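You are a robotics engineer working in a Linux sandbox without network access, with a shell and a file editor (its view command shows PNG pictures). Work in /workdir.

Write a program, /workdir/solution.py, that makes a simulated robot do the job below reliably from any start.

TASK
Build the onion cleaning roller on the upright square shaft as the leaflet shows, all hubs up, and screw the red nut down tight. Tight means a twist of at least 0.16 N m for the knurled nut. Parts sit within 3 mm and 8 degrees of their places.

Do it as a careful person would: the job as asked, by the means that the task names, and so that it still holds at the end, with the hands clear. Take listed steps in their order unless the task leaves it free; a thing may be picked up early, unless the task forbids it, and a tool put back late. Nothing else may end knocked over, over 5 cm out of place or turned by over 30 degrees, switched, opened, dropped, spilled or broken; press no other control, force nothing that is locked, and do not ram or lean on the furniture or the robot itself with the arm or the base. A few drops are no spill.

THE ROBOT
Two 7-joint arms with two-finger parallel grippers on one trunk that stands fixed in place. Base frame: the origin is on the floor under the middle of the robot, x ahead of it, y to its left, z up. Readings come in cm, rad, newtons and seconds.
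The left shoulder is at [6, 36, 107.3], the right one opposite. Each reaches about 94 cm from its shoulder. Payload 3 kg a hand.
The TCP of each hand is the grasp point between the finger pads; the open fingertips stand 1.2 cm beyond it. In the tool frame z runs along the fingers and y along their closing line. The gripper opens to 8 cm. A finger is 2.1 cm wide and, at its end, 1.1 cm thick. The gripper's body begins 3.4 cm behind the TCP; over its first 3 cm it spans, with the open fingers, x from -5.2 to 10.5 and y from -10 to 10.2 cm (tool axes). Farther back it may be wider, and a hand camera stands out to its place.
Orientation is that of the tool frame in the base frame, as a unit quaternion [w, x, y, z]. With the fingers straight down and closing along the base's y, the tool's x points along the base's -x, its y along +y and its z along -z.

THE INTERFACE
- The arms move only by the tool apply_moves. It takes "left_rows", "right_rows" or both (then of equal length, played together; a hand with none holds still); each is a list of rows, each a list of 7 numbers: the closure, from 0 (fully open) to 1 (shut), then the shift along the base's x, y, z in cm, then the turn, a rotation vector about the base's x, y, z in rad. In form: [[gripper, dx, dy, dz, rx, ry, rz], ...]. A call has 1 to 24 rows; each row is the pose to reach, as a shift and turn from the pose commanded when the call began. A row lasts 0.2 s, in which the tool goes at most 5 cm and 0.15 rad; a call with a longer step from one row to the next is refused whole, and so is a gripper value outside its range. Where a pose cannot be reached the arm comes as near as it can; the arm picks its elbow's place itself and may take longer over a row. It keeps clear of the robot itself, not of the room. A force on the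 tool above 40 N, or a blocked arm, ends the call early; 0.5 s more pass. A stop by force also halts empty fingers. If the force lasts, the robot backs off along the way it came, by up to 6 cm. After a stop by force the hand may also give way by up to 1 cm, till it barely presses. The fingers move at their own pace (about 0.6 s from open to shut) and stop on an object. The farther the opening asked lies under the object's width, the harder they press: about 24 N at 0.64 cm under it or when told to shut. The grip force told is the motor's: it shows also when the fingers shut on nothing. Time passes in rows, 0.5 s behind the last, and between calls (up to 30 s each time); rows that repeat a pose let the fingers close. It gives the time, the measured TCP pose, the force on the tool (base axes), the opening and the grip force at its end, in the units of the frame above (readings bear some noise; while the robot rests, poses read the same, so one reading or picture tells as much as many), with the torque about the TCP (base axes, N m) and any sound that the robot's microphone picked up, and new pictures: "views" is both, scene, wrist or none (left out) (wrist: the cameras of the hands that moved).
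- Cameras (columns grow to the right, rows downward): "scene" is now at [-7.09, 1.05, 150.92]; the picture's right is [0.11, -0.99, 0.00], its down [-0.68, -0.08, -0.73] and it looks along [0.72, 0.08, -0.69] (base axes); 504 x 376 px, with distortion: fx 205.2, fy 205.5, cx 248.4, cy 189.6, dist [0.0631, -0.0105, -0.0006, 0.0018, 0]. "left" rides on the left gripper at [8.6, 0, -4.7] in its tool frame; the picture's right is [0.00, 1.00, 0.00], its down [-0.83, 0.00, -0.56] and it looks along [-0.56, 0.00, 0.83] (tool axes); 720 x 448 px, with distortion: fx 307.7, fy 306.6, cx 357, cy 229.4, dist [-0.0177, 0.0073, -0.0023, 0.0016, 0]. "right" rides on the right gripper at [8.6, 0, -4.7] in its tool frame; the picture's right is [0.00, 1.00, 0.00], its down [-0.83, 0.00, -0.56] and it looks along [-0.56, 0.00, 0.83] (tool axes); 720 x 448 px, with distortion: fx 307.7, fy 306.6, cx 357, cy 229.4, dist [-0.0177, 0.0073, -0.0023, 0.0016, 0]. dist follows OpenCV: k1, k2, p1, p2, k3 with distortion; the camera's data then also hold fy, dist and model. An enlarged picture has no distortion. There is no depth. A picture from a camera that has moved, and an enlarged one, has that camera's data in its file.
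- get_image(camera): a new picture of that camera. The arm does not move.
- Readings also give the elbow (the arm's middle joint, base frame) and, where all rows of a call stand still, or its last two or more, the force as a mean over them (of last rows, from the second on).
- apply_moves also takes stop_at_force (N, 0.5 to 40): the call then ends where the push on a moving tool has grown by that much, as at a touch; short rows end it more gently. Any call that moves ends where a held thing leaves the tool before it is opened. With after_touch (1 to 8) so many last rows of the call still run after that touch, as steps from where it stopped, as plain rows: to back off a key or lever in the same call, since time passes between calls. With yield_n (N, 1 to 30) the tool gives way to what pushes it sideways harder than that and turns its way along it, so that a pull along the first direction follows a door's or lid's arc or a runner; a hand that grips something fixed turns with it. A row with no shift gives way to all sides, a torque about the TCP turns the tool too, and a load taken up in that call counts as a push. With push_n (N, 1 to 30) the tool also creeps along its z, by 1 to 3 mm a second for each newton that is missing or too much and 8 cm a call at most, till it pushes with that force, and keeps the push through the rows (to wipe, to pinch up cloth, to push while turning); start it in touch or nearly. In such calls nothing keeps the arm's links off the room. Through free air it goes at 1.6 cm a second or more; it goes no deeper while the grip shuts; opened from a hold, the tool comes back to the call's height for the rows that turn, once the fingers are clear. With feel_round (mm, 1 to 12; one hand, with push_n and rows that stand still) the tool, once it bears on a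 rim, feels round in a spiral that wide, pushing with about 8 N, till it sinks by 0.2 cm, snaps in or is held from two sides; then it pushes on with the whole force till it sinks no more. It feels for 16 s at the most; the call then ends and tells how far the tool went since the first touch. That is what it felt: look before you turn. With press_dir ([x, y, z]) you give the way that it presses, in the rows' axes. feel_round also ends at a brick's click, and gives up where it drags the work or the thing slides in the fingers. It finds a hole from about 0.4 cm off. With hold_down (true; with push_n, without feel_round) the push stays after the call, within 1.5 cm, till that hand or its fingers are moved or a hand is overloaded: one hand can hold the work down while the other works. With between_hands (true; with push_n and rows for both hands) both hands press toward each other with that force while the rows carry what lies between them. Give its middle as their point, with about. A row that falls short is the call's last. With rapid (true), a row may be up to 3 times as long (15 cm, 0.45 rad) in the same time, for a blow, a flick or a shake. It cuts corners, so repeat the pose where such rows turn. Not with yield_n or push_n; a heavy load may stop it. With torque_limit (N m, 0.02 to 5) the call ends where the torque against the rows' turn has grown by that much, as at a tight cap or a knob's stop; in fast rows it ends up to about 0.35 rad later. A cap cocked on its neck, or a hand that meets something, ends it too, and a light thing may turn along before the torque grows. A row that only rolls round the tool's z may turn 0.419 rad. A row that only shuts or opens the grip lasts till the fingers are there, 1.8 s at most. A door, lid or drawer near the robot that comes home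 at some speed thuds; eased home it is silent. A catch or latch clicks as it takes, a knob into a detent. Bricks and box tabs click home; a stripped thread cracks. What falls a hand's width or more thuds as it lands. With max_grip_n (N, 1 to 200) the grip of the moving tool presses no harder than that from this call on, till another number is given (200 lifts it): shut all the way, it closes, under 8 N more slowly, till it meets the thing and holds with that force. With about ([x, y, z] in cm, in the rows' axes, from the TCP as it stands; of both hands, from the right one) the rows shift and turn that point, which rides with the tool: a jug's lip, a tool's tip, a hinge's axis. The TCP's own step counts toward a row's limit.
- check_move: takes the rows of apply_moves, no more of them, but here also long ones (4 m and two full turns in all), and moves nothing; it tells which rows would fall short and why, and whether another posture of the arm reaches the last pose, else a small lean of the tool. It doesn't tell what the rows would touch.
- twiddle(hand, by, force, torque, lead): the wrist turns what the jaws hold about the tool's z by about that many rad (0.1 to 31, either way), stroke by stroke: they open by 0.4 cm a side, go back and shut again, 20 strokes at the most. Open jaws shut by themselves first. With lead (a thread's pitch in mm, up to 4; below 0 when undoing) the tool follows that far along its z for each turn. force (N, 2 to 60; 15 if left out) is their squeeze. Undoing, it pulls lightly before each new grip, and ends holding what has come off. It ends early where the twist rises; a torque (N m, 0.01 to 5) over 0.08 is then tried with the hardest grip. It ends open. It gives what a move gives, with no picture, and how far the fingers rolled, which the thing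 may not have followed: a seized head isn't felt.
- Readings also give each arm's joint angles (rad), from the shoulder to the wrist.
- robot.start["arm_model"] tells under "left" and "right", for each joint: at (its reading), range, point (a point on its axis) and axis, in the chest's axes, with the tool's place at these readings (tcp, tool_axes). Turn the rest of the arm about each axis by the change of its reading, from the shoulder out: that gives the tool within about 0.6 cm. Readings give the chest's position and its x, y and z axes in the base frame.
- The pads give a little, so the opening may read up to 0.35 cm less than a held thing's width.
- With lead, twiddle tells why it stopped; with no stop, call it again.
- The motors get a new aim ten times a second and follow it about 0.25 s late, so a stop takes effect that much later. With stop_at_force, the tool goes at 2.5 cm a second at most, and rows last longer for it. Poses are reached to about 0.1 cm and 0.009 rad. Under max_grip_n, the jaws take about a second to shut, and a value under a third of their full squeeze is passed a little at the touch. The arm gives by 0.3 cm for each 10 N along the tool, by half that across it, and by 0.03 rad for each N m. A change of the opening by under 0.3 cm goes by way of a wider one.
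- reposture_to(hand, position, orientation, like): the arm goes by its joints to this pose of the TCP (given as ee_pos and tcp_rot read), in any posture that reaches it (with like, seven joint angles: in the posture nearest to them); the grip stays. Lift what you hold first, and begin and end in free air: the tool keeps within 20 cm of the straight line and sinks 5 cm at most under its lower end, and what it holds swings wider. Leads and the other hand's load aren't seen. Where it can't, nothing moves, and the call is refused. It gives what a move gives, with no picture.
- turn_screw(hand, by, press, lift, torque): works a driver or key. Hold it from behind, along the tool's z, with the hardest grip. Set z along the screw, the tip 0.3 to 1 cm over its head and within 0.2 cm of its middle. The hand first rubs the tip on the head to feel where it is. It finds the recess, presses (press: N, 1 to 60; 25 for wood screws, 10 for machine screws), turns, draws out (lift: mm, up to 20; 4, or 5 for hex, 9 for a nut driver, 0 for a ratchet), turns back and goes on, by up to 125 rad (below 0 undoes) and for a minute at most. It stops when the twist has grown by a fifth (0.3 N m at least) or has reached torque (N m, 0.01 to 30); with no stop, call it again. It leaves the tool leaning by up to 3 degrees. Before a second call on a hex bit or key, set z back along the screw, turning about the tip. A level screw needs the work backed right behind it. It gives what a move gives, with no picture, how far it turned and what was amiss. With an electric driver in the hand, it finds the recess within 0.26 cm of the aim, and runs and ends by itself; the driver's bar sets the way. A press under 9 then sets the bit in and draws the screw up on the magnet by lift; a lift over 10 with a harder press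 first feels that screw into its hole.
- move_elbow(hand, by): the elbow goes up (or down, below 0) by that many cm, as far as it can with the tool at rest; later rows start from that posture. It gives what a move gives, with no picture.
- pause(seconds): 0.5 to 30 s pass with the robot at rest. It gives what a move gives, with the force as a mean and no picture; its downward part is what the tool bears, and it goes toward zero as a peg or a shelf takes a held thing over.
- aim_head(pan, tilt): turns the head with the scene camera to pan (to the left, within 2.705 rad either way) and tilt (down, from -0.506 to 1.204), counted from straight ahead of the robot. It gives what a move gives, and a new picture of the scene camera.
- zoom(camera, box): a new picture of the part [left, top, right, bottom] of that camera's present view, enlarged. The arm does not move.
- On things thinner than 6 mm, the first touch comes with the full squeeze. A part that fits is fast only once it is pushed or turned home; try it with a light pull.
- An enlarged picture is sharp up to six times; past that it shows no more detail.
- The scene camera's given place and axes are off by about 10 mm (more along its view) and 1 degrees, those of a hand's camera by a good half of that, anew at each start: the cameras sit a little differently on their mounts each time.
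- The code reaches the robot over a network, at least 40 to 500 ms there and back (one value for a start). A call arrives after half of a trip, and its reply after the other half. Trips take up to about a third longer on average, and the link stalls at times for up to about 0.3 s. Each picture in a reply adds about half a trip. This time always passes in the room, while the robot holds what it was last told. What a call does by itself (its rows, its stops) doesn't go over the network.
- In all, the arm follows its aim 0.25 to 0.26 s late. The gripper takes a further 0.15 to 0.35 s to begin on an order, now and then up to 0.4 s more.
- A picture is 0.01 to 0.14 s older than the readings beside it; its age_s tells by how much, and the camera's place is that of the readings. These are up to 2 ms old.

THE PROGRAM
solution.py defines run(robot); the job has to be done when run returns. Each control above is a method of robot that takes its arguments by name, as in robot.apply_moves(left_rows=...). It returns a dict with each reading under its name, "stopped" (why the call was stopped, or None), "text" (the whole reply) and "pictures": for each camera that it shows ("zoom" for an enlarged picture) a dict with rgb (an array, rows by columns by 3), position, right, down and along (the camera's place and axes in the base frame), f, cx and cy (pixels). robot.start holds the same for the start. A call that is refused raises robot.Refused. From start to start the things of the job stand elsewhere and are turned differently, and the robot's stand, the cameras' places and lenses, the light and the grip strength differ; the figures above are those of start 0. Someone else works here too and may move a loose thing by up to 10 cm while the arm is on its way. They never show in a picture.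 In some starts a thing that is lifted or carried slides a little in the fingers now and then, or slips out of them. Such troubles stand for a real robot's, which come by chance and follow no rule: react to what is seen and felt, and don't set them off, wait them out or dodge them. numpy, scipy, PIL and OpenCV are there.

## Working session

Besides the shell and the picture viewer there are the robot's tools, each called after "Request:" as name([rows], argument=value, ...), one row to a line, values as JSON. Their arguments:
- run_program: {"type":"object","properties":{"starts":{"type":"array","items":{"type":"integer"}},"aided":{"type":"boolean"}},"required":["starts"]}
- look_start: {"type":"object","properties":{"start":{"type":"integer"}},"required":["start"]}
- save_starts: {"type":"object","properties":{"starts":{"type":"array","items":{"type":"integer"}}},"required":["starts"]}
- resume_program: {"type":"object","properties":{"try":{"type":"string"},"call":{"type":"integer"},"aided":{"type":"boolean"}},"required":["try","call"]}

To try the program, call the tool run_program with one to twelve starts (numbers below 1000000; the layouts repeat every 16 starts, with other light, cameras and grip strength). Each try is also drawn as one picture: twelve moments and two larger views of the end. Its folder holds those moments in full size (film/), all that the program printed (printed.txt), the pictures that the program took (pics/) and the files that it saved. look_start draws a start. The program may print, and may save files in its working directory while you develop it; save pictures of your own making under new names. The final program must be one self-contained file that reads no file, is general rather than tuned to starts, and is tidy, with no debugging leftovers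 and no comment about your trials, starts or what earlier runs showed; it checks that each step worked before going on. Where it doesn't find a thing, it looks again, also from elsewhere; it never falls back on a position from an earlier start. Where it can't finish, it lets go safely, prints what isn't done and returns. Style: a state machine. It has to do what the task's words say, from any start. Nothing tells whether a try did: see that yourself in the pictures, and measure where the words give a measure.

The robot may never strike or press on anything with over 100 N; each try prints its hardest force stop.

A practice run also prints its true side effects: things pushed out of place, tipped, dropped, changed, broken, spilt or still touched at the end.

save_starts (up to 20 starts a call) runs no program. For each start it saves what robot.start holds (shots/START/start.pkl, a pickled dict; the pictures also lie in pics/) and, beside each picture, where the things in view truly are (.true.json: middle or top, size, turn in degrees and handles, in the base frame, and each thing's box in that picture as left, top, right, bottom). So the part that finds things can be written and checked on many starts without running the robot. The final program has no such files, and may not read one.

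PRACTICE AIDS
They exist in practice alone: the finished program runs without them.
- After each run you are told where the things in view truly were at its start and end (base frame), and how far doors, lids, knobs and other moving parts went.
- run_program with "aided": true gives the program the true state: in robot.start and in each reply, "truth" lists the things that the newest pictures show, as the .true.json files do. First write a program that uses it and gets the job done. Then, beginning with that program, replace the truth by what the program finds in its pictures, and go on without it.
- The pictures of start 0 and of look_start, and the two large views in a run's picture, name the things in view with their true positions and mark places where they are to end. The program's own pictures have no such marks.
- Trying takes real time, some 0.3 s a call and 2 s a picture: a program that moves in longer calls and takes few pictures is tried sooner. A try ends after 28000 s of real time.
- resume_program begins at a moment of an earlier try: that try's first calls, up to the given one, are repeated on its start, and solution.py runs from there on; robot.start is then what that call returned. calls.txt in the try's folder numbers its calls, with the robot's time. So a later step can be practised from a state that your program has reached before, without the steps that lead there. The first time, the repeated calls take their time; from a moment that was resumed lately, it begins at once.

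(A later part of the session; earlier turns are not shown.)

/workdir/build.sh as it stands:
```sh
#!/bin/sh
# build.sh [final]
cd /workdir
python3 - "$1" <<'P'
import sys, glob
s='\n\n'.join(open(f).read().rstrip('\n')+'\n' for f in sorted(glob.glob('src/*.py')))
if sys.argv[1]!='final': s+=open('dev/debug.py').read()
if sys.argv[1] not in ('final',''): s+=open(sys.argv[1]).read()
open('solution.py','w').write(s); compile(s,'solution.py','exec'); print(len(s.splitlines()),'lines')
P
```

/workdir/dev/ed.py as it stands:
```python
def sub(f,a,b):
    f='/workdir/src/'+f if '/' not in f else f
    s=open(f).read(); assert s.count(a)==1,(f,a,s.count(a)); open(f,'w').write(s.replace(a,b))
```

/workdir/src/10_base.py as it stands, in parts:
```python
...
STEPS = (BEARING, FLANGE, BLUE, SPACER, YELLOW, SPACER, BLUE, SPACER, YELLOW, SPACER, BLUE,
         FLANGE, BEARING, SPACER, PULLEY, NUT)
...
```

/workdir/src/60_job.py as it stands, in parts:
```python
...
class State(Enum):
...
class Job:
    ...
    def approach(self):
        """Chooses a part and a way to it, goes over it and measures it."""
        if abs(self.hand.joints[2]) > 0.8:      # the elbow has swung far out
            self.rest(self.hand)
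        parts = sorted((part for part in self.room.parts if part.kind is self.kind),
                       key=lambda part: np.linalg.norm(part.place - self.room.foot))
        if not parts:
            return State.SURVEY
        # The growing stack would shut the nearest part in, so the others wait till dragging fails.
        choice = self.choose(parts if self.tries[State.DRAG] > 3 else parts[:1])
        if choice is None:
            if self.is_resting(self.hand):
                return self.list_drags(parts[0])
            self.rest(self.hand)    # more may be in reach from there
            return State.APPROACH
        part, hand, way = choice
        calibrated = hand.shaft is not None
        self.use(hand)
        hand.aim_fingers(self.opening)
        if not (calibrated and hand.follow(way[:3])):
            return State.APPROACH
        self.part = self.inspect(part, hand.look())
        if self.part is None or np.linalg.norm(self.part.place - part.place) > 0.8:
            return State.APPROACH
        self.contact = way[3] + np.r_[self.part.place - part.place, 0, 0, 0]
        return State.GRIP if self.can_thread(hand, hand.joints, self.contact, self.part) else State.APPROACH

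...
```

```bash
cd /workdir && awk '$1>=102 && $1<=118' runs/025_start62/log.txt | sed 's/ q \[[^]]*\]//' | cut -c1-250; echo; awk '$1>=157 && $1<=170' runs/025_start62/log.txt | grep -v "plan 0 " | sed 's/ q \[[^]]*\]//' | cut -c1-250; ls runs/025_start62 runs/025_start62/pics | head -40
```

```text
 102  243.0    move right 6 {} [43.95, -36.09, 116.39] e [-0.06 -0.09 -0.01 -0.23  0.23 -0.13] F [0.2, 0.0, -0.5] w 4.46  
 102  243.0 APPROACH 4 yellow star
 102  243.0 DRAG 4 yellow star
 102  243.0    plan 20 / 150 (1.5, array([86.05, -9.42, 99.31,  2.68,  0.  ,  0.6 ]))
 103  248.8    move right 20 {} [77.64, -14.55, 106.88] e [-0.03  0.15  0.07 -0.29 -0.18  0.28] F [-0.9, -0.3, -0.1] w 8.0  
 104  251.5    move right 11 {} [86.06, -9.36, 99.27] e [-0.02  0.08 -0.02 -0.02 -0.24  0.22] F [-0.6, 1.1, -0.9] w 8.0  
 105  251.5   parts [('yellow', 90.1, -11.5, 0.91)] 0.3
 105  251.5   fit yellow star place [ 90.15 -11.45  74.  ] moved [0.05 0.01 0.  ] turn [ 0.    0.   16.08] score 0.80 2.3
 105  251.5    plan 3 / 5 (1.01, array([ 63.93, -17.35,  96.94,   1.79,   0.  ,   0.45]))
 105  251.5    plan 0 / 3504 None
 105  251.5    plan 4 / 4 (1.33, array([ 63.92, -17.42,  96.86,   2.09,  -0.  ,   0.3 ]))
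 105  251.5    plan 0 / 3504 None
 105  251.5    plan 4 / 4 (0.66, array([ 63.94, -17.46,  96.75,   2.09,   0.  ,   0.15]))
 105  251.5    plan 0 / 3504 None
 105  251.5    plan 3 / 5 (0.45, array([ 63.91, -17.36,  96.94,   1.94,   0.  ,   0.45]))
 105  251.5    plan 0 / 3504 None
 105  251.5    plan 3 / 5 (1.5, array([ 63.88, -17.45,  96.86,   2.54,   0.  ,   0.3 ]))
 105  251.5    plan 28 / 3504 (1.15, array([78.85, -7.89, 76.1 ,  2.48,  0.  ,  0.6 ]))
 106  282.7    move right 8 {} [79.01, -7.91, 104.24] e [ 0.13  0.01 -0.15 -0.17 -0.24  0.26] F [0.1, 0.2, 0.1] w 8.0  
 107  287.3    move right 20 {'stop_at_force': 6} [78.91, -7.92, 94.55] e [ 0.04  0.    0.07 -0.17 -0.25  0.27] F [-0.4, 0.2, 0.2] w 8.0  
 108  291.9    move right 20 {'stop_at_force': 6} [78.88, -7.93, 84.6] e [ 0.03 -0.01  0.05 -0.19 -0.25  0.29] F [0.2, -0.3, 0.1] w 8.0  
 109  295.4    move right 15 {'stop_at_force': 6} [78.85, -7.83, 77.65] e [ 0.01  0.08  0.05 -0.18 -0.16  0.31] F [-0.1, 0.6, -0.3] w 8.0  
 110  299.6    move right 18 {'stop_at_force': 6} [85.82, -11.95, 77.65] e [ 0.05 -0.03  0.06 -0.19 -0.15  0.33] F [-0.2, 0.2, -0.2] w 8.0  
 111  301.6    move right 8 {'stop_at_force': 4} [85.84, -11.9, 76.7] e [ 0.08  0.01 -0.   -0.29 -0.12  0.3 ] F [0.8, -1.3, 0.4] w 8.0 stopped in row 7 (right hand): the force on the tool changed by as much as was asked; the commanded pose now lies o
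 112  306.8    move right 23 {'push_n': 4, 'press_dir': [0, 0, -1]} [78.85, -7.91, 76.33] e [ 0.02  0.   -0.37 -0.43 -0.07  0.37] F [1.1, 0.0, 4.0] w 8.0  
 113  311.2    move right 19 {} [78.8, -7.85, 104.36] e [-0.04  0.04 -0.41  0.03 -0.23  0.17] F [0.2, 0.6, 0.1] w 8.0  
 113  311.2    plan 19 / 150 (1.5, array([82.46, -7.83, 99.31,  2.77,  0.  ,  0.6 ]))
 114  313.9    move right 9 {} [82.39, -7.72, 99.27] e [-0.08  0.13 -0.43 -0.   -0.29  0.16] F [-0.1, -0.4, 0.4] w 8.0  
 115  313.9   parts [] 0.3
 115  313.9 APPROACH 4 yellow star
 116  319.9    move right 20 {} [64.6, -26.24, 112.24] e [ 0.06  0.05 -0.41 -0.22  0.05  0.02] F [0.1, -0.3, -0.9] w 8.0  
 117  322.9    move right 12 {} [55.01, -36.05, 116.3] e [-0.01  0.   -0.51 -0.11  0.36  0.08] F [-0.2, -0.3, -0.6] w 8.0  
 118  324.7    move right 6 {} [43.97, -35.99, 116.2] e [-0.05  0.05 -0.63 -0.11  0.38  0.06] F [1.1, 0.4, -0.2] w 8.0  
 118  324.7 APPROACH 4 yellow star
 118  324.7 DRAG 4 yellow star
 118  324.7    plan 16 / 150 (1.5, array([ 89.56, -40.49,  99.31,   2.37,   0.  ,   0.6 ]))

 157  517.6   parts [('yellow', 92.8, -43.6, 0.93)] 0.3
 157  517.6   fit yellow star place [ 92.81 -43.61  74.  ] moved [0.01 0.01 0.  ] turn [0. 0. 1.] score 0.83 2.7
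 157  517.6 DRAG 4 yellow star
 157  517.6    plan 12 / 150 (1.5, array([ 89.54, -40.48,  99.31,   2.37,   0.  ,   0.6 ]))
 158  517.6   parts [('yellow', 92.8, -43.6, 0.93)] 0.3
 158  517.6   fit yellow star place [ 92.81 -43.62  74.  ] moved [0.01 0.   0.  ] turn [0.   0.   0.99] score 0.83 2.2
 158  517.6 DRAG 4 yellow star
 158  517.6    plan 12 / 150 (1.5, array([ 89.54, -40.48,  99.31,   2.37,   0.  ,   0.6 ]))
 159  517.6   parts [('yellow', 92.8, -43.6, 0.93)] 0.2
 159  517.6   fit yellow star place [ 92.81 -43.62  74.  ] moved [0. 0. 0.] turn [0.   0.   1.04] score 0.83 2.2
 159  517.6    plan 1 / 3504 (0.17, array([ 88.93, -31.69,  76.86,   3.47,   0.  ,   0.4 ]))
 160  581.7    move right 16 {} [88.9, -31.65, 104.4] e [ 0.06  0.03 -1.37 -0.21 -0.32  0.22] F [-0.2, -0.6, 0.5] w 8.0  
 161  586.3    move right 20 {'stop_at_force': 6} [88.9, -31.67, 94.57] e [ 0.06  0.01 -1.37 -0.23 -0.33  0.23] F [0.4, 0.3, 0.5] w 8.0  
 162  590.9    move right 20 {'stop_at_force': 6} [88.88, -31.66, 84.65] e [ 0.04  0.02 -1.46 -0.27 -0.35  0.25] F [0.7, 0.7, 0.2] w 8.0  
 163  594.3    move right 14 {'stop_at_force': 6} [88.86, -31.72, 78.33] e [ 0.01 -0.03 -1.4   0.44 -0.14  0.34] F [-0.2, -0.4, 0.0] w 8.0  
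 164  597.0    move right 17 {'stop_at_force': 6} [90.42, -35.72, 78.28] e [ 0.08  0.03 -1.46 -0.22  0.11 -0.13] F [0.4, 3.0, -0.4] w 8.0 stopped in row 11 (right hand): the force on the tool changed by as much as was asked; the commanded pose now li
 165  601.8    move right 21 {} [88.93, -31.67, 104.45] e [ 0.06  0.04 -1.33  0.07 -0.07 -0.08] F [0.6, 0.7, -1.2] w 8.0  
 165  601.8    plan 15 / 150 (1.5, array([ 88.44, -42.42,  99.31,   2.87,   0.  ,   0.6 ]))
 166  605.0    move right 12 {} [88.47, -42.37, 99.36] e [ 0.09  0.08 -1.31  0.09 -0.05  0.25] F [0.4, -0.8, -0.1] w 8.0  
 167  605.0   parts [('yellow', 92.8, -43.6, 0.92)] 0.3
 167  605.0   fit yellow star place [ 92.81 -43.62  74.  ] moved [-0.  0.  0.] turn [0.   0.   1.09] score 0.82 2.1
 167  605.0 APPROACH 4 yellow star
 168  612.9    move right 20 {} [66.55, -38.27, 112.09] e [ 0.03 -0.01 -1.5  -0.34  0.09  0.02] F [-0.1, 0.4, -0.8] w 8.0  
 169  615.9    move right 12 {} [55.01, -36.04, 116.28] e [ 0.06 -0.01 -1.5   0.26  0.39  0.11] F [-0.2, -0.7, 0.2] w 8.0  
 170  617.7    move right 6 {} [43.89, -35.92, 116.32] e [-0.06  0.11 -1.49  0.09  0.09  0.13] F [0.9, -0.5, 0.0] w 8.0  
 170  617.7 APPROACH 4 yellow star
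 170  617.7 DRAG 4 yellow star
 170  617.7    plan 16 / 150 (1.5, array([ 89.54, -40.48,  99.31,   2.37,   0.  ,   0.6 ]))
runs/025_start62:
calls.txt
ck.pkl
film
film.png
first.pkl
log.pkl
log.txt
pics
printed.txt
solution.py

runs/025_start62/pics:
000_left.json
000_left.png
000_right.json
000_right.png
000_scene.json
000_scene.png
007_zoom.json
007_zoom.png
009_zoom.json
009_zoom.png
012_zoom.json
012_zoom.png
016_zoom.json
016_zoom.png
019_zoom.json
019_zoom.png
021_zoom.json
021_zoom.png
024_zoom.json
024_zoom.png
026_right.json
026_right.png
029_right.json
029_right.png
032_right.json
032_right.png
035_right.json
```

```bash
cd /workdir && ls runs/025_start62/pics | grep "^1[01]"; python3 - <<'P'
import cv2,numpy as np
a=cv2.imread('runs/025_start62/pics/105_right.png');b=cv2.imread('runs/025_start62/pics/115_right.png')
cv2.imwrite('v/tmp.png',np.vstack([a,b]))
P
```

```text
101_zoom.json
101_zoom.png
109_zoom.json
109_zoom.png
112_right.json
112_right.png
119_zoom.json
119_zoom.png[ WARN:0@0.048] global loadsave.cpp:275 findDecoder imread_('runs/025_start62/pics/105_right.png'): can't open/read file: check file path/integrity
[ WARN:0@0.048] global loadsave.cpp:275 findDecoder imread_('runs/025_start62/pics/115_right.png'): can't open/read file: check file path/integrity
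Traceback (most recent call last):
  File "<stdin>", line 3, in <module>
cv2.error: OpenCV(4.12.0) :-1: error: (-5:Bad argument) in function 'imwrite'
> Overload resolution failed:
>  - img data type = object is not supported
>  - Expected Ptr<cv::UMat> for argument 'img'
```

View /workdir/v/tmp.png

```text
The path /workdir/v/tmp.png does not exist. Please provide a valid path.
```

```bash
cd /workdir && python3 - <<'P'
import cv2,numpy as np,pickle
L=pickle.load(open('runs/025_start62/log.pkl','rb'))
ims=[]
for e in L:
    if e['f']=='find_parts' and e['n'] in (105,115):
        im=cv2.imdecode(e['pic']['png'],1)[...,::-1]; ims.append(im); print(e['n'],e['args'],e['out'],e['board'],e['foot'])
        print([ (t['name'],t.get('middle')) for t in e['truth'] if 'yellow' in t['name']])
cv2.imwrite('v/tmp.png',np.vstack(ims))
P
```

```text
105 (array([ 90.0991924 , -11.46180082,  74.00203852]), 9, 8.0) [('yellow star', array([ 90.09857089, -11.46406878,  74.00203852]), np.float32(0.9134454))] [ 65.5        -37.25        74.00203852   4.63384916] [ 63.96466717 -17.5023241   74.00203852]
[('yellow star', None), ('yellow star', None)]
115 (array([86.6891123 , -9.45937743, 74.00203852]), 9, 8.0) [] [ 65.5        -37.25        74.00203852   4.63384916] [ 63.96466717 -17.5023241   74.00203852]
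[('yellow star', None), ('yellow star', None)]
```

View /workdir/v/tmp.png

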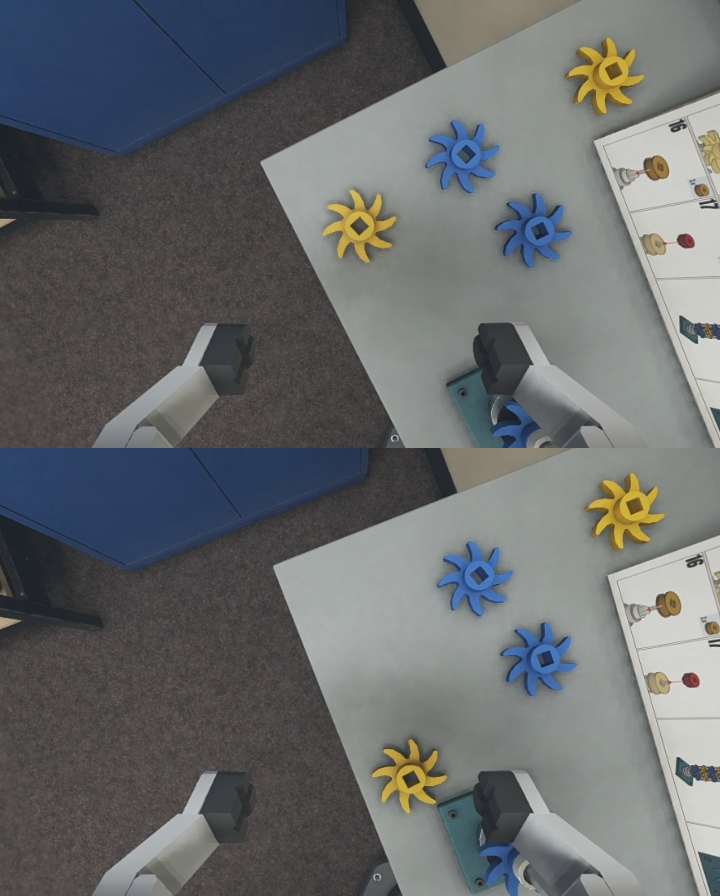

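```bash
cd /workdir && awk '/ APPROACH 5 /{p=1} / APPROACH 6 /{p=0} p' runs/025_start47/log.txt | sed 's/ q \[[^]]*\]//' | cut -c1-250 | head -40
```

```text
 151  371.4 APPROACH 5 white spacer
 151  371.4    plan 0 / 18 None
 151  371.4    plan 0 / 19 None
 151  371.4    plan 0 / 19 None
 151  371.4    plan 0 / 19 None
 151  371.4    plan 6 / 19 (1.05, array([67.46, 13.93, 95.94,  3.14,  0.  ,  0.15]))
 152  378.1    move left 10 {} [55.02, 36.04, 116.5] e [ 0.07 -0.12  0.17 -0.23 -0.1  -0.09] F [0.1, -0.5, 0.2] w 4.56  
 153  379.9    move left 6 {} [44.05, 36.07, 116.25] e [ 0.1  -0.09 -0.07 -0.26 -0.1  -0.09] F [0.3, 0.4, 0.7] w 4.56  
 154  384.6    move right 20 {} [59.76, -1.41, 82.49] e [ 0.12  0.03  0.05 -0.22 -0.04  0.32] F [0.0, 0.3, -0.1] w 4.37  
 155  384.6   parts [('white', 58.3, -9.5, 0.93), ('white', 58.7, -2.3, 0.93)] 0.3
 155  384.6   fit white spacer place [58.84 -2.22 74.02] moved [0.1 0.1 0. ] turn [0. 0. 0.] score 0.83 1.2
 155  384.6    plan 6 / 19 (1.05, array([67.44, 14.  , 95.96,  3.14,  0.  ,  0.15]))
 155  384.6 GRIP 5 white spacer
 156  387.9    move right 5 {} [59.18, -1.98, 77.8] e [ 0.04 -0.07 -0.11 -0.24 -0.05  0.36] F [-0.3, 0.0, -0.3] w 4.37  
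 157  389.9    move right 7 {'stop_at_force': 6} [58.89, -2.21, 75.49] e [ 0.01 -0.05 -0.06 -0.29  0.04  0.39] F [0.6, 0.3, -0.2] w 4.37  
 158  391.6    move right 1 {} [58.9, -2.22, 75.5] e [ 0.02 -0.06 -0.05 -0.17 -0.05 -0.12] F [0.4, 0.5, -0.2] w 0.01  
 159  392.7    move right 1 {} [58.9, -2.21, 75.5] e [ 0.02 -0.05 -0.05 -0.17 -0.05 -0.12] F [-0.2, -0.7, -0.6] w 4.33  
 160  394.3    move right 5 {} [59.64, -1.58, 82.4] e [ 0.03 -0.17 -0.1  -0.2  -0.06 -0.14] F [0.7, 0.0, 0.5] w 4.33  
 160  394.3 APPROACH 5 white spacer
 160  394.3    plan 0 / 19 None
 160  394.3    plan 0 / 19 None
 160  394.3    plan 0 / 19 None
 160  394.3    plan 3 / 19 (1.05, array([67.45, 13.97, 95.96,  3.93,  0.  ,  0.15]))
 161  400.4    move right 20 {} [58.81, -2.24, 104.37] e [ 0.04  0.   -0.07 -0.21 -0.08  0.34] F [-0.1, 0.5, 0.0] w 4.33  
 162  405.1    move right 21 {} [58.06, -2.89, 82.55] e [-0.    0.06  0.04 -0.09  0.03 -0.19] F [-0.1, 0.7, -0.4] w 4.33  
 163  405.1   parts [('white', 65.2, -9.5, 0.93)] 0.2
 163  405.1 APPROACH 5 white spacer
 163  405.1    plan 0 / 19 None
 163  405.1    plan 0 / 19 None
 163  405.1    plan 0 / 19 None
 163  405.1    plan 0 / 19 None
 163  405.1    plan 0 / 19 None
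 163  405.1    plan 0 / 18 None
 163  405.1    plan 0 / 19 None
 163  405.1    plan 0 / 19 None
 163  405.1    plan 0 / 18 None
 163  405.1    plan 0 / 19 None
 163  405.1    plan 15 / 19 (1.05, array([67.48, 14.  , 95.82, -0.32,  0.  ,  0.  ]))
 164  414.5    move right 20 {} [56.82, -17.31, 109.63] e [ 0.09 -0.06 -0.01 -0.07 -0.08 -0.06] F [0.2, -0.6, 0.0] w 4.33  
 165  419.1    move right 20 {} [55.01, -36.0, 116.36] e [ 0.02 -0.05 -0.08 -0.19  0.09  0.03] F [-0.7, -0.4, 0.6] w 4.33  
```

```bash
cd /workdir && PYTHONPATH=dev python3 - <<'P'
from ed import sub
sub('60_job.py', '''        if not parts:
            return State.SURVEY
''', '''        if len(parts) < (1 if self.tries[State.SURVEY] else STEPS[self.step:].count(self.kind)):
            return State.SURVEY
''')
P
awk 'length>110' src/*.py; ./build.sh; cat dev/mockall.sh; timeout 500 dev/mockall.sh 0 14 2>&1 | tail -20
```

```text
1629 lines
#!/bin/sh
export OMP_NUM_THREADS=1 OPENBLAS_NUM_THREADS=1
cd /workdir/dev
printf '%s\n' "$@" | xargs -P2 -I{} sh -c 'timeout ${T:-500} python3 mock.py {} || echo "{} timeout"'
0 0 ok 35 [1.98 0.02] U 8:[90. 32.]0.75 U U
14 0 ok 154 [-1.34  0.02] U A4 DRAG4[ 90. -11.]r by[-6.9  4. ] A4 U A8 DRAG8[ 93. -44.]r DRAG8[ 92. -25.]r by[-6.9  4. ] A8 A8 DRAG8[ 93. -44.]r DRAG8[ 93. -44.]r DRAG8[ 93. -44.]r !drag:r(b-0.1 s0.13) by[0. 8.] A8 A8 DRAG8[ 93. -36.]r by[-6.9  4. ] A8 U 15:[ 36. -26.]0.45 U
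```

Request:
run_program(starts=[100,101,102,103,104,105,106,107,108,109,110,111], aided=false)

```text
start 100: the program ran to its end; ended at 906 s after 313 calls; force stops 0; side effects: none; picture: runs/026_start100/film.png
truly, at the start (base frame, cm): ball bearing middle [69.5, -8.4, 74.6], turned -95.0 degrees; end flange middle [80.6, -4.9, 74.6], turned -79.0 degrees; blue star middle [62.9, 17.9, 74.9], turned -77.0 degrees; white spacer middle [58.5, -1.8, 74.5], turned -100.0 degrees; yellow star middle [63.3, 34.4, 74.9], turned -77.0 degrees; white spacer middle [63.2, -14.8, 74.5], turned -109.0 degrees; blue star middle [75.2, 30.9, 74.9], turned -77.0 degrees; white spacer middle [58.4, -21.3, 74.5], turned -101.0 degrees; yellow star middle [89.0, 34.9, 74.9], turned -92.0 degrees; white spacer middle [60.1, -28.1, 74.5], turned -86.0 degrees; blue star middle [78.6, 19.7, 74.9], turned -89.0 degrees; end flange middle [80.0, -20.0, 74.6], turned -102.0 degrees; ball bearing middle [71.5, -17.4, 74.6], turned -65.0 degrees; white spacer middle [70.2, -27.3, 74.5], turned -116.0 degrees; drive pulley middle [90.8, -24.3, 74.8], turned -101.0 degrees; knurled nut middle [82.4, -27.9, 74.8], turned 58.0 degrees
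truly, at the end (base frame, cm): ball bearing middle [67.5, 4.0, 77.0], turned -95.0 degrees; end flange middle [67.5, 4.0, 78.2], turned -91.0 degrees; blue star middle [67.5, 4.0, 79.8], turned -90.0 degrees; yellow star middle [67.5, 4.0, 82.7], turned -90.0 degrees; white spacer middle [67.5, 4.0, 84.1], turned -83.0 degrees; blue star middle [67.5, 4.0, 91.3], turned -90.0 degrees; white spacer middle [67.5, 4.0, 87.0], turned -74.0 degrees; yellow star middle [67.5, 4.0, 88.4], turned -89.0 degrees; white spacer middle [67.5, 3.9, 95.2], turned 43.0 degrees; blue star middle [67.5, 4.0, 85.5], turned -90.0 degrees; end flange middle [67.5, 4.0, 92.8], turned -90.0 degrees; ball bearing middle [67.5, 4.0, 94.1], turned -42.0 degrees; white spacer middle [67.5, 4.0, 89.9], turned -97.0 degrees; drive pulley middle [67.5, 4.0, 96.6], turned -90.0 degrees; knurled nut middle [67.5, 4.0, 98.2], turned 51.0 degrees
calls 313 sim 905.9 real 1021 cpu 129

start 101: the program ran to its end; ended at 888 s after 292 calls; force stops 0; side effects: none; picture: runs/026_start101/film.png
truly, at the start (base frame, cm): ball bearing middle [68.8, -7.9, 74.6], turned -85.0 degrees; end flange middle [78.3, -3.2, 74.6], turned -117.0 degrees; blue star middle [62.5, 16.9, 74.9], turned -72.0 degrees; white spacer middle [59.8, -4.5, 74.5], turned -98.0 degrees; yellow star middle [64.0, 33.7, 74.9], turned -93.0 degrees; white spacer middle [60.3, -9.7, 74.5], turned -109.0 degrees; blue star middle [75.4, 33.4, 74.9], turned -70.0 degrees; white spacer middle [57.9, -15.8, 74.5], turned -94.0 degrees; yellow star middle [87.9, 34.6, 74.9], turned -93.0 degrees; white spacer middle [61.6, -26.4, 74.5], turned -139.0 degrees; blue star middle [77.9, 18.9, 74.9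], turned -51.0 degrees; end flange middle [77.6, -14.2, 74.6], turned -109.0 degrees; ball bearing middle [69.9, -19.6, 74.6], turned -89.0 degrees; white spacer middle [77.6, -24.7, 74.5], turned -79.0 degrees; drive pulley middle [84.9, -28.4, 74.8], turned -69.0 degrees; knurled nut middle [68.1, -13.7, 74.8], turned 82.0 degrees
truly, at the end (base frame, cm): ball bearing middle [67.5, 4.0, 77.0], turned -61.0 degrees; end flange middle [67.5, 4.0, 78.2], turned -92.0 degrees; blue star middle [67.5, 4.0, 79.8], turned -90.0 degrees; white spacer middle [67.5, 4.0, 81.2], turned -100.0 degrees; yellow star middle [67.5, 4.0, 82.7], turned -90.0 degrees; white spacer middle [67.5, 3.9, 84.1], turned -109.0 degrees; blue star middle [67.5, 4.0, 91.3], turned -91.0 degrees; white spacer middle [67.4, 4.0, 87.0], turned -73.0 degrees; yellow star middle [67.5, 4.0, 88.4], turned -90.0 degrees; white spacer middle [67.5, 4.0, 95.2], turned -117.0 degrees; blue star middle [67.5, 4.0, 85.5], turned -90.0 degrees; end flange middle [67.5, 4.0, 92.8], turned -90.0 degrees; ball bearing middle [67.5, 4.0, 94.1], turned -66.0 degrees; white spacer middle [67.5, 4.0, 89.9], turned -56.0 degrees; drive pulley middle [67.5, 4.0, 96.6], turned 0.0 degrees; knurled nut middle [67.5, 4.0, 98.2], turned 106.0 degrees
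calls 292 sim 887.4 real 978 cpu 115

start 102: the program ran to its end; ended at 839 s after 294 calls; force stops 0; side effects: none; picture: runs/026_start102/film.png
truly, at the start (base frame, cm): ball bearing middle [69.6, -7.0, 74.6], turned -72.0 degrees; end flange middle [77.2, -5.9, 74.6], turned -77.0 degrees; blue star middle [62.3, 17.0, 74.9], turned -71.0 degrees; white spacer middle [59.4, -3.3, 74.5], turned -72.0 degrees; yellow star middle [62.6, 30.3, 74.9], turned -85.0 degrees; white spacer middle [61.1, -9.0, 74.5], turned -83.0 degrees; blue star middle [73.9, 31.3, 74.9], turned -79.0 degrees; white spacer middle [60.4, -15.8, 74.5], turned -72.0 degrees; yellow star middle [88.8, 34.9, 74.9], turned -80.0 degrees; white spacer middle [62.3, -29.6, 74.5], turned -118.0 degrees; blue star middle [79.6, 11.3, 74.9], turned -70.0 degrees; end flange middle [79.3, -15.8, 74.6], turned -112.0 degrees; ball bearing middle [69.8, -15.5, 74.6], turned -74.0 degrees; white spacer middle [68.4, -26.9, 74.5], turned -72.0 degrees; drive pulley middle [87.9, -27.1, 74.8], turned -101.0 degrees; knurled nut middle [74.8, -24.3, 74.8], turned 106.0 degrees
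truly, at the end (base frame, cm): ball bearing middle [67.5, 4.0, 77.0], turned -73.0 degrees; end flange middle [67.5, 4.0, 78.2], turned -91.0 degrees; blue star middle [67.5, 4.0, 79.8], turned -90.0 degrees; white spacer middle [67.5, 4.0, 81.2], turned -75.0 degrees; yellow star middle [67.5, 4.0, 82.7], turned -90.0 degrees; white spacer middle [67.5, 4.0, 84.1], turned -83.0 degrees; blue star middle [67.5, 4.0, 91.3], turned -90.0 degrees; white spacer middle [67.5, 4.0, 87.0], turned -46.0 degrees; yellow star middle [67.5, 4.0, 88.4], turned -90.0 degrees; white spacer middle [67.5, 4.0, 95.2], turned -96.0 degrees; blue star middle [67.5, 4.0, 85.5], turned -90.0 degrees; end flange middle [67.5, 4.0, 92.8], turned -90.0 degrees; ball bearing middle [67.5, 4.0, 94.1], turned -52.0 degrees; white spacer middle [67.5, 4.0, 89.9], turned -50.0 degrees; drive pulley middle [67.5, 4.0, 96.6], turned -90.0 degrees; knurled nut middle [67.5, 4.0, 98.2], turned 131.0 degrees
calls 294 sim 839.2 real 963 cpu 117

start 103: the program ran to its end; ended at 835 s after 293 calls; force stops 0; side effects: none; picture: runs/026_start103/film.png
truly, at the start (base frame, cm): ball bearing middle [71.2, -10.0, 74.6], turned -83.0 degrees; end flange middle [79.1, -4.5, 74.6], turned -93.0 degrees; blue star middle [62.0, 18.2, 74.9], turned -81.0 degrees; white spacer middle [65.2, -7.9, 74.5], turned -67.0 degrees; yellow star middle [62.3, 32.8, 74.9], turned -94.0 degrees; white spacer middle [59.2, -11.4, 74.5], turned -104.0 degrees; blue star middle [74.7, 31.5, 74.9], turned -65.0 degrees; white spacer middle [61.5, -19.3, 74.5], turned -79.0 degrees; yellow star middle [91.6, 33.1, 74.9], turned -70.0 degrees; white spacer middle [62.0, -24.6, 74.5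], turned -89.0 degrees; blue star middle [81.0, 19.4, 74.9], turned -97.0 degrees; end flange middle [83.8, -17.1, 74.6], turned -82.0 degrees; ball bearing middle [70.2, -18.5, 74.6], turned -104.0 degrees; white spacer middle [74.3, -29.2, 74.5], turned -99.0 degrees; drive pulley middle [89.6, -27.3, 74.8], turned -70.0 degrees; knurled nut middle [80.4, -29.1, 74.8], turned 76.0 degrees
truly, at the end (base frame, cm): ball bearing middle [67.5, 4.0, 77.0], turned -62.0 degrees; end flange middle [67.5, 4.0, 78.2], turned -89.0 degrees; blue star middle [67.5, 4.0, 79.8], turned -90.0 degrees; white spacer middle [67.5, 4.0, 81.2], turned -70.0 degrees; yellow star middle [67.5, 4.0, 82.7], turned -90.0 degrees; white spacer middle [67.5, 4.0, 84.1], turned -82.0 degrees; blue star middle [67.5, 4.0, 91.3], turned -90.0 degrees; white spacer middle [67.4, 4.0, 87.0], turned -51.0 degrees; yellow star middle [67.5, 4.0, 88.4], turned -90.0 degrees; white spacer middle [67.5, 4.0, 89.9], turned -67.0 degrees; blue star middle [67.5, 4.0, 85.5], turned -90.0 degrees; end flange middle [67.5, 4.0, 92.8], turned -90.0 degrees; ball bearing middle [67.5, 4.0, 94.1], turned -82.0 degrees; white spacer middle [67.5, 4.0, 95.2], turned -76.0 degrees; drive pulley middle [67.5, 4.0, 96.6], turned -90.0 degrees; knurled nut middle [67.5, 4.0, 98.2], turned 103.0 degrees
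calls 293 sim 835.1 real 934 cpu 117

start 104: the program ran to its end; ended at 1269 s after 464 calls; force stops 0; side effects: none; picture: runs/026_start104/film.png
truly, at the start (base frame, cm): ball bearing middle [72.1, -10.1, 74.6], turned -94.0 degrees; end flange middle [80.4, -7.9, 74.6], turned -110.0 degrees; blue star middle [61.1, 16.5, 74.9], turned -75.0 degrees; white spacer middle [61.0, -6.0, 74.5], turned -63.0 degrees; yellow star middle [62.9, 30.0, 74.9], turned -77.0 degrees; white spacer middle [59.9, -12.4, 74.5], turned -98.0 degrees; blue star middle [75.5, 30.9, 74.9], turned -81.0 degrees; white spacer middle [61.2, -20.8, 74.5], turned -130.0 degrees; yellow star middle [94.1, 30.9, 74.9], turned -76.0 degrees; white spacer middle [59.8, -27.5, 74.5], turned -92.0 degrees; blue star middle [76.8, 19.5, 74.9], turned -95.0 degrees; end flange middle [80.1, -17.5, 74.6], turned -100.0 degrees; ball bearing middle [68.7, -17.5, 74.6], turned -106.0 degrees; white spacer middle [73.3, -24.4, 74.5], turned -86.0 degrees; drive pulley middle [90.5, -25.9, 74.8], turned -75.0 degrees; knurled nut middle [80.5, -26.7, 74.8], turned 95.0 degrees
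truly, at the end (base frame, cm): ball bearing middle [67.5, 4.0, 77.0], turned -71.0 degrees; end flange middle [67.5, 4.0, 78.2], turned -91.0 degrees; blue star middle [67.5, 4.0, 79.8], turned -90.0 degrees; yellow star middle [67.5, 4.0, 82.7], turned -90.0 degrees; white spacer middle [67.5, 4.0, 84.1], turned -74.0 degrees; blue star middle [67.5, 4.0, 85.5], turned -90.0 degrees; white spacer middle [67.4, 4.0, 87.0], turned -105.0 degrees; yellow star middle [67.5, 4.0, 88.4], turned -90.0 degrees; white spacer middle [59.8, -27.5, 74.5], turned -92.0 degrees; blue star middle [66.0, 33.1, 74.9], turned -11.0 degrees; end flange middle [80.1, -17.5, 74.6], turned -100.0 degrees; ball bearing middle [68.7, -17.5, 74.6], turned -106.0 degrees; white spacer middle [67.5, 4.0, 89.9], turned -65.0 degrees; drive pulley middle [90.5, -25.9, 74.8], turned -75.0 degrees; knurled nut middle [80.5, -26.7, 74.8], turned 95.0 degrees
Not done: grip did not succeed. Still to fit: blue star, end flange, ball bearing, white spacer, drive pulley, knurled nut.
calls 464 sim 1269.4 real 1331 cpu 286

start 105: the program ran to its end; ended at 876 s after 293 calls; force stops 0; side effects: none; picture: runs/026_start105/film.png
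truly, at the start (base frame, cm): ball bearing middle [70.5, -7.1, 74.6], turned -86.0 degrees; end flange middle [80.3, -3.9, 74.6], turned -87.0 degrees; blue star middle [62.5, 16.7, 74.9], turned -78.0 degrees; white spacer middle [60.4, -8.0, 74.5], turned -89.0 degrees; yellow star middle [62.7, 28.5, 74.9], turned -89.0 degrees; white spacer middle [59.8, -14.2, 74.5], turned -99.0 degrees; blue star middle [74.6, 30.1, 74.9], turned -93.0 degrees; white spacer middle [63.2, -20.3, 74.5], turned -65.0 degrees; yellow star middle [91.5, 34.3, 74.9], turned -74.0 degrees; white spacer middle [60.7, -28.1, 74.5], turned -83.0 degrees; blue star middle [81.0, 7.2, 74.9], turned -68.0 degrees; end flange middle [77.8, -13.3, 74.6], turned -80.0 degrees; ball bearing middle [69.2, -16.3, 74.6], turned -81.0 degrees; white spacer middle [76.3, -22.8, 74.5], turned -94.0 degrees; drive pulley middle [86.0, -26.0, 74.8], turned -63.0 degrees; knurled nut middle [74.4, -29.6, 74.8], turned 67.0 degrees
truly, at the end (base frame, cm): ball bearing middle [67.4, 4.0, 77.0], turned -19.0 degrees; end flange middle [67.5, 4.0, 78.2], turned -90.0 degrees; blue star middle [67.5, 4.0, 79.8], turned -90.0 degrees; white spacer middle [67.5, 4.0, 81.2], turned -89.0 degrees; yellow star middle [67.5, 4.0, 82.7], turned -90.0 degrees; white spacer middle [67.5, 4.0, 84.1], turned -76.0 degrees; blue star middle [67.5, 4.0, 91.3], turned -90.0 degrees; white spacer middle [67.5, 4.0, 87.0], turned -45.0 degrees; yellow star middle [67.5, 4.0, 88.4], turned -90.0 degrees; white spacer middle [67.5, 4.0, 95.2], turned -61.0 degrees; blue star middle [67.5, 4.0, 85.5], turned -90.0 degrees; end flange middle [67.5, 4.1, 92.8], turned -90.0 degrees; ball bearing middle [67.5, 4.0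, 94.1], turned -59.0 degrees; white spacer middle [67.5, 4.0, 89.9], turned -71.0 degrees; drive pulley middle [67.5, 4.0, 96.6], turned 0.0 degrees; knurled nut middle [67.5, 4.0, 98.2], turned 95.0 degrees
calls 293 sim 875.8 real 940 cpu 117

start 106: the program ran to its end; ended at 1042 s after 381 calls; force stops 0; side effects: none; picture: runs/026_start106/film.png
truly, at the start (base frame, cm): ball bearing middle [70.1, -10.1, 74.6], turned -81.0 degrees; end flange middle [77.5, -7.8, 74.6], turned -91.0 degrees; blue star middle [61.6, 18.4, 74.9], turned -77.0 degrees; white spacer middle [60.0, -8.1, 74.5], turned -87.0 degrees; yellow star middle [63.4, 31.9, 74.9], turned -98.0 degrees; white spacer middle [61.5, -14.4, 74.5], turned -86.0 degrees; blue star middle [75.5, 34.4, 74.9], turned -76.0 degrees; white spacer middle [61.5, -19.3, 74.5], turned -85.0 degrees; yellow star middle [91.5, 33.3, 74.9], turned -80.0 degrees; white spacer middle [62.5, -25.0, 74.5], turned -123.0 degrees; blue star middle [78.9, 19.4, 74.9], turned -55.0 degrees; end flange middle [79.0, -17.5, 74.6], turned -89.0 degrees; ball bearing middle [70.5, -18.6, 74.6], turned -93.0 degrees; white spacer middle [68.7, -28.3, 74.5], turned -132.0 degrees; drive pulley middle [88.4, -27.0, 74.8], turned -66.0 degrees; knurled nut middle [80.4, -24.0, 74.8], turned 78.0 degrees
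truly, at the end (base frame, cm): ball bearing middle [67.5, 4.0, 77.0], turned -95.0 degrees; end flange middle [67.5, 4.1, 78.2], turned -90.0 degrees; blue star middle [67.5, 4.0, 79.8], turned -90.0 degrees; white spacer middle [67.5, 4.0, 81.2], turned -88.0 degrees; yellow star middle [67.5, 4.1, 82.7], turned -90.0 degrees; white spacer middle [67.5, 4.0, 84.1], turned -64.0 degrees; blue star middle [67.5, 4.0, 91.3], turned -90.0 degrees; white spacer middle [67.5, 4.0, 87.0], turned -68.0 degrees; yellow star middle [67.5, 4.1, 88.4], turned -90.0 degrees; white spacer middle [67.6, 4.0, 89.9], turned -104.0 degrees; blue star middle [67.5, 4.1, 85.5], turned -90.0 degrees; end flange middle [67.5, 4.0, 92.8], turned -91.0 degrees; ball bearing middle [67.5, 4.0, 94.1], turned -70.0 degrees; white spacer middle [67.5, 4.0, 95.2], turned -50.0 degrees; drive pulley middle [67.5, 4.0, 96.6], turned -90.0 degrees; knurled nut middle [67.5, 4.0, 98.2], turned 102.0 degrees
calls 381 sim 1041.5 real 1125 cpu 163

start 107: the program ran to its end; ended at 899 s after 309 calls; force stops 0; side effects: none; picture: runs/026_start107/film.png
truly, at the start (base frame, cm): ball bearing middle [72.8, -7.5, 74.6], turned -89.0 degrees; end flange middle [81.4, -2.2, 74.6], turned -94.0 degrees; blue star middle [62.9, 17.6, 74.9], turned -70.0 degrees; white spacer middle [64.8, -7.2, 74.5], turned -80.0 degrees; yellow star middle [63.7, 34.1, 74.9], turned -93.0 degrees; white spacer middle [58.9, -14.7, 74.5], turned -80.0 degrees; blue star middle [75.4, 31.9, 74.9], turned -77.0 degrees; white spacer middle [61.2, -20.7, 74.5], turned -94.0 degrees; yellow star middle [92.7, 34.3, 74.9], turned -85.0 degrees; white spacer middle [62.5, -28.9, 74.5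], turned -88.0 degrees; blue star middle [77.5, 20.4, 74.9], turned -95.0 degrees; end flange middle [81.3, -15.7, 74.6], turned -122.0 degrees; ball bearing middle [70.2, -17.7, 74.6], turned -103.0 degrees; white spacer middle [68.9, -28.8, 74.5], turned -127.0 degrees; drive pulley middle [89.5, -26.8, 74.8], turned -110.0 degrees; knurled nut middle [79.5, -27.0, 74.8], turned 121.0 degrees
truly, at the end (base frame, cm): ball bearing middle [67.5, 4.0, 77.0], turned -87.0 degrees; end flange middle [67.5, 4.0, 78.2], turned -91.0 degrees; blue star middle [67.5, 4.1, 79.8], turned -90.0 degrees; white spacer middle [67.5, 4.0, 81.2], turned -94.0 degrees; yellow star middle [67.5, 4.0, 82.7], turned -90.0 degrees; white spacer middle [67.5, 4.0, 84.1], turned -47.0 degrees; blue star middle [67.5, 4.0, 91.3], turned -89.0 degrees; white spacer middle [67.5, 4.0, 87.0], turned -72.0 degrees; yellow star middle [67.5, 4.0, 88.4], turned 180.0 degrees; white spacer middle [67.5, 4.0, 95.2], turned -66.0 degrees; blue star middle [67.5, 4.0, 85.5], turned -90.0 degrees; end flange middle [67.5, 4.1, 92.8], turned -90.0 degrees; ball bearing middle [67.6, 4.0, 94.1], turned -80.0 degrees; white spacer middle [67.5, 4.0, 89.9], turned -115.0 degrees; drive pulley middle [67.5, 4.0, 96.6], turned -90.0 degrees; knurled nut middle [67.5, 4.0, 98.2], turned 148.0 degrees
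calls 309 sim 899.3 real 1007 cpu 127

start 108: the program ran to its end; ended at 823 s after 291 calls; force stops 0; side effects: none; picture: runs/026_start108/film.png
truly, at the start (base frame, cm): ball bearing middle [68.4, -10.8, 74.6], turned -87.0 degrees; end flange middle [79.4, -2.0, 74.6], turned -93.0 degrees; blue star middle [61.3, 16.3, 74.9], turned -74.0 degrees; white spacer middle [59.7, -4.2, 74.5], turned -114.0 degrees; yellow star middle [62.0, 31.7, 74.9], turned -84.0 degrees; white spacer middle [60.1, -10.7, 74.5], turned -95.0 degrees; blue star middle [73.9, 33.9, 74.9], turned -60.0 degrees; white spacer middle [59.0, -17.7, 74.5], turned -92.0 degrees; yellow star middle [87.7, 34.0, 74.9], turned -101.0 degrees; white spacer middle [61.7, -24.5, 74.5], turned -116.0 degrees; blue star middle [74.5, 20.4, 74.9], turned -94.0 degrees; end flange middle [80.2, -12.4, 74.6], turned -85.0 degrees; ball bearing middle [71.6, -18.5, 74.6], turned -73.0 degrees; white spacer middle [68.3, -24.5, 74.5], turned -98.0 degrees; drive pulley middle [87.6, -27.0, 74.8], turned -57.0 degrees; knurled nut middle [78.9, -27.8, 74.8], turned 112.0 degrees
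truly, at the end (base frame, cm): ball bearing middle [67.5, 4.1, 77.0], turned -77.0 degrees; end flange middle [67.5, 4.0, 78.2], turned -87.0 degrees; blue star middle [67.5, 4.0, 79.8], turned -90.0 degrees; white spacer middle [67.5, 4.1, 81.2], turned -114.0 degrees; yellow star middle [67.5, 4.1, 82.7], turned -90.0 degrees; white spacer middle [67.5, 4.0, 84.1], turned -112.0 degrees; blue star middle [67.5, 4.0, 91.3], turned -90.0 degrees; white spacer middle [67.5, 4.0, 87.0], turned -71.0 degrees; yellow star middle [67.5, 4.0, 88.4], turned -180.0 degrees; white spacer middle [67.5, 4.0, 95.2], turned -93.0 degrees; blue star middle [67.5, 4.0, 85.5], turned -90.0 degrees; end flange middle [67.5, 4.0, 92.8], turned -90.0 degrees; ball bearing middle [67.5, 4.0, 94.1], turned -50.0 degrees; white spacer middle [67.5, 4.1, 89.9], turned -76.0 degrees; drive pulley middle [67.5, 4.1, 96.6], turned -89.0 degrees; knurled nut middle [67.5, 4.0, 98.2], turned 137.0 degrees
calls 291 sim 823.0 real 942 cpu 117

start 109: the program ran to its end; ended at 837 s after 298 calls; force stops 0; side effects: none; picture: runs/026_start109/film.png
truly, at the start (base frame, cm): ball bearing middle [69.9, -10.5, 74.6], turned -84.0 degrees; end flange middle [78.1, -3.5, 74.6], turned -123.0 degrees; blue star middle [62.6, 17.4, 74.9], turned -80.0 degrees; white spacer middle [60.3, -7.0, 74.5], turned -114.0 degrees; yellow star middle [61.4, 29.1, 74.9], turned -87.0 degrees; white spacer middle [61.7, -13.3, 74.5], turned -107.0 degrees; blue star middle [76.1, 33.1, 74.9], turned -88.0 degrees; white spacer middle [61.0, -20.4, 74.5], turned -98.0 degrees; yellow star middle [90.6, 31.3, 74.9], turned -73.0 degrees; white spacer middle [58.4, -29.5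, 74.5], turned -111.0 degrees; blue star middle [75.9, 21.4, 74.9], turned -77.0 degrees; end flange middle [80.0, -16.7, 74.6], turned -78.0 degrees; ball bearing middle [69.1, -17.6, 74.6], turned -70.0 degrees; white spacer middle [70.2, -26.7, 74.5], turned -97.0 degrees; drive pulley middle [88.5, -25.6, 74.8], turned -113.0 degrees; knurled nut middle [76.2, -24.2, 74.8], turned 96.0 degrees
truly, at the end (base frame, cm): ball bearing middle [67.6, 4.0, 77.0], turned -73.0 degrees; end flange middle [67.5, 4.0, 78.2], turned -91.0 degrees; blue star middle [67.5, 4.0, 79.8], turned -89.0 degrees; white spacer middle [67.5, 4.0, 81.2], turned -113.0 degrees; yellow star middle [67.5, 4.0, 82.7], turned -91.0 degrees; white spacer middle [67.5, 4.1, 84.1], turned -79.0 degrees; blue star middle [67.5, 4.0, 91.3], turned -89.0 degrees; white spacer middle [67.5, 4.1, 87.0], turned -77.0 degrees; yellow star middle [67.5, 4.1, 88.4], turned -90.0 degrees; white spacer middle [67.5, 4.0, 95.2], turned -89.0 degrees; blue star middle [67.5, 4.1, 85.5], turned -89.0 degrees; end flange middle [67.5, 4.0, 92.8], turned -90.0 degrees; ball bearing middle [67.5, 4.0, 94.1], turned -47.0 degrees; white spacer middle [67.5, 4.0, 89.9], turned -73.0 degrees; drive pulley middle [67.5, 4.0, 96.6], turned -90.0 degrees; knurled nut middle [67.5, 4.0, 98.2], turned 124.0 degrees
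calls 298 sim 836.8 real 945 cpu 117

start 110: the program ran to its end; ended at 1607 s after 431 calls; force stops 0; side effects: none; picture: runs/026_start110/film.png
truly, at the start (base frame, cm): ball bearing middle [62.8, -30.9, 74.6], turned -138.0 degrees; end flange middle [54.2, -25.4, 74.6], turned -162.0 degrees; blue star middle [77.7, -13.8, 74.9], turned -171.0 degrees; white spacer middle [54.5, -15.1, 74.5], turned 172.0 degrees; yellow star middle [90.2, -11.4, 74.9], turned -164.0 degrees; white spacer middle [48.1, -10.7, 74.5], turned 163.0 degrees; blue star middle [91.9, -25.3, 74.9], turned -162.0 degrees; white spacer middle [40.9, -8.5, 74.5], turned -168.0 degrees; yellow star middle [92.8, -43.6, 74.9], turned -179.0 degrees; white spacer middle [31.8, -10.9, 74.5], turned 169.0 degrees; blue star middle [80.9, -28.7, 74.9], turned 180.0 degrees; end flange middle [44.2, -27.2, 74.6], turned -161.0 degrees; ball bearing middle [44.0, -17.8, 74.6], turned -173.0 degrees; white spacer middle [37.4, -17.7, 74.5], turned 169.0 degrees; drive pulley middle [33.9, -38.4, 74.8], turned 167.0 degrees; knurled nut middle [36.0, -25.7, 74.8], turned -6.0 degrees
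truly, at the end (base frame, cm): ball bearing middle [64.0, -17.5, 77.0], turned -115.0 degrees; end flange middle [64.0, -17.5, 78.2], turned -180.0 degrees; blue star middle [64.0, -17.5, 79.8], turned -179.0 degrees; white spacer middle [64.0, -17.5, 81.2], turned -173.0 degrees; yellow star middle [64.0, -17.5, 82.7], turned -180.0 degrees; white spacer middle [64.0, -17.5, 84.1], turned 171.0 degrees; blue star middle [64.0, -17.5, 91.3], turned -90.0 degrees; yellow star middle [64.0, -17.5, 88.4], turned -180.0 degrees; blue star middle [64.0, -17.5, 85.5], turned 180.0 degrees; end flange middle [64.0, -17.5, 92.8], turned -179.0 degrees; ball bearing middle [64.0, -17.5, 94.1], turned -149.0 degrees; white spacer middle [64.0, -17.5, 89.9], turned -168.0 degrees; drive pulley middle [64.0, -17.5, 96.6], turned 180.0 degrees; knurled nut middle [64.0, -17.5, 98.2], turned 62.0 degrees; leaflet middle [63.4, -48.6, 87.3], turned 175.0 degrees
calls 431 sim 1607.3 real 1748 cpu 547

start 111: the program ran to its end; ended at 965 s after 371 calls; force stops 0; side effects: none; picture: runs/026_start111/film.png
truly, at the start (base frame, cm): ball bearing middle [69.3, 2.6, 74.6], turned -80.0 degrees; end flange middle [80.1, 7.9, 74.6], turned -104.0 degrees; blue star middle [63.0, 27.5, 74.9], turned -75.0 degrees; white spacer middle [61.0, 3.9, 74.5], turned -94.0 degrees; yellow star middle [63.6, 39.0, 74.9], turned -98.0 degrees; white spacer middle [58.9, -2.2, 74.5], turned -103.0 degrees; blue star middle [75.5, 41.2, 74.9], turned -85.0 degrees; white spacer middle [58.4, -9.5, 74.5], turned -86.0 degrees; yellow star middle [90.2, 43.9, 74.9], turned -68.0 degrees; white spacer middle [59.2, -18.6, 74.5], turned -91.0 degrees; blue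 star middle [74.9, 25.2, 74.9], turned -97.0 degrees; end flange middle [78.1, -4.6, 74.6], turned -112.0 degrees; ball bearing middle [70.5, -9.1, 74.6], turned -96.0 degrees; white spacer middle [68.5, -16.4, 74.5], turned -115.0 degrees; drive pulley middle [86.5, -18.0, 74.8], turned -88.0 degrees; knurled nut middle [74.4, -17.6, 74.8], turned 86.0 degrees
truly, at the end (base frame, cm): ball bearing middle [67.5, 14.0, 77.0], turned -58.0 degrees; end flange middle [79.7, 5.5, 74.6], turned -119.0 degrees; blue star middle [67.5, 14.0, 85.5], turned -91.0 degrees; white spacer middle [67.5, 14.1, 81.2], turned -73.0 degrees; yellow star middle [67.5, 14.0, 82.7], turned -180.0 degrees; white spacer middle [67.5, 14.0, 84.1], turned -80.0 degrees; blue star middle [67.5, 14.0, 91.3], turned -90.0 degrees; white spacer middle [67.5, 14.0, 87.0], turned -64.0 degrees; yellow star middle [67.5, 14.0, 88.4], turned -89.0 degrees; white spacer middle [59.2, -18.6, 74.5], turned -91.0 degrees; blue star middle [67.4, 14.1, 79.8], turned -90.0 degrees; end flange middle [67.5, 14.0, 78.2], turned -90.0 degrees; ball bearing middle [70.5, -9.1, 74.6], turned -96.0 degrees; white spacer middle [67.5, 14.1, 89.9], turned -70.0 degrees; drive pulley middle [86.5, -18.0, 74.8], turned -88.0 degrees; knurled nut middle [74.4, -17.6, 74.8], turned 86.0 degrees
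Not done: survey did not succeed. Still to fit: end flange, ball bearing, white spacer, drive pulley, knurled nut.
calls 371 sim 965.2 real 1083 cpu 181
```

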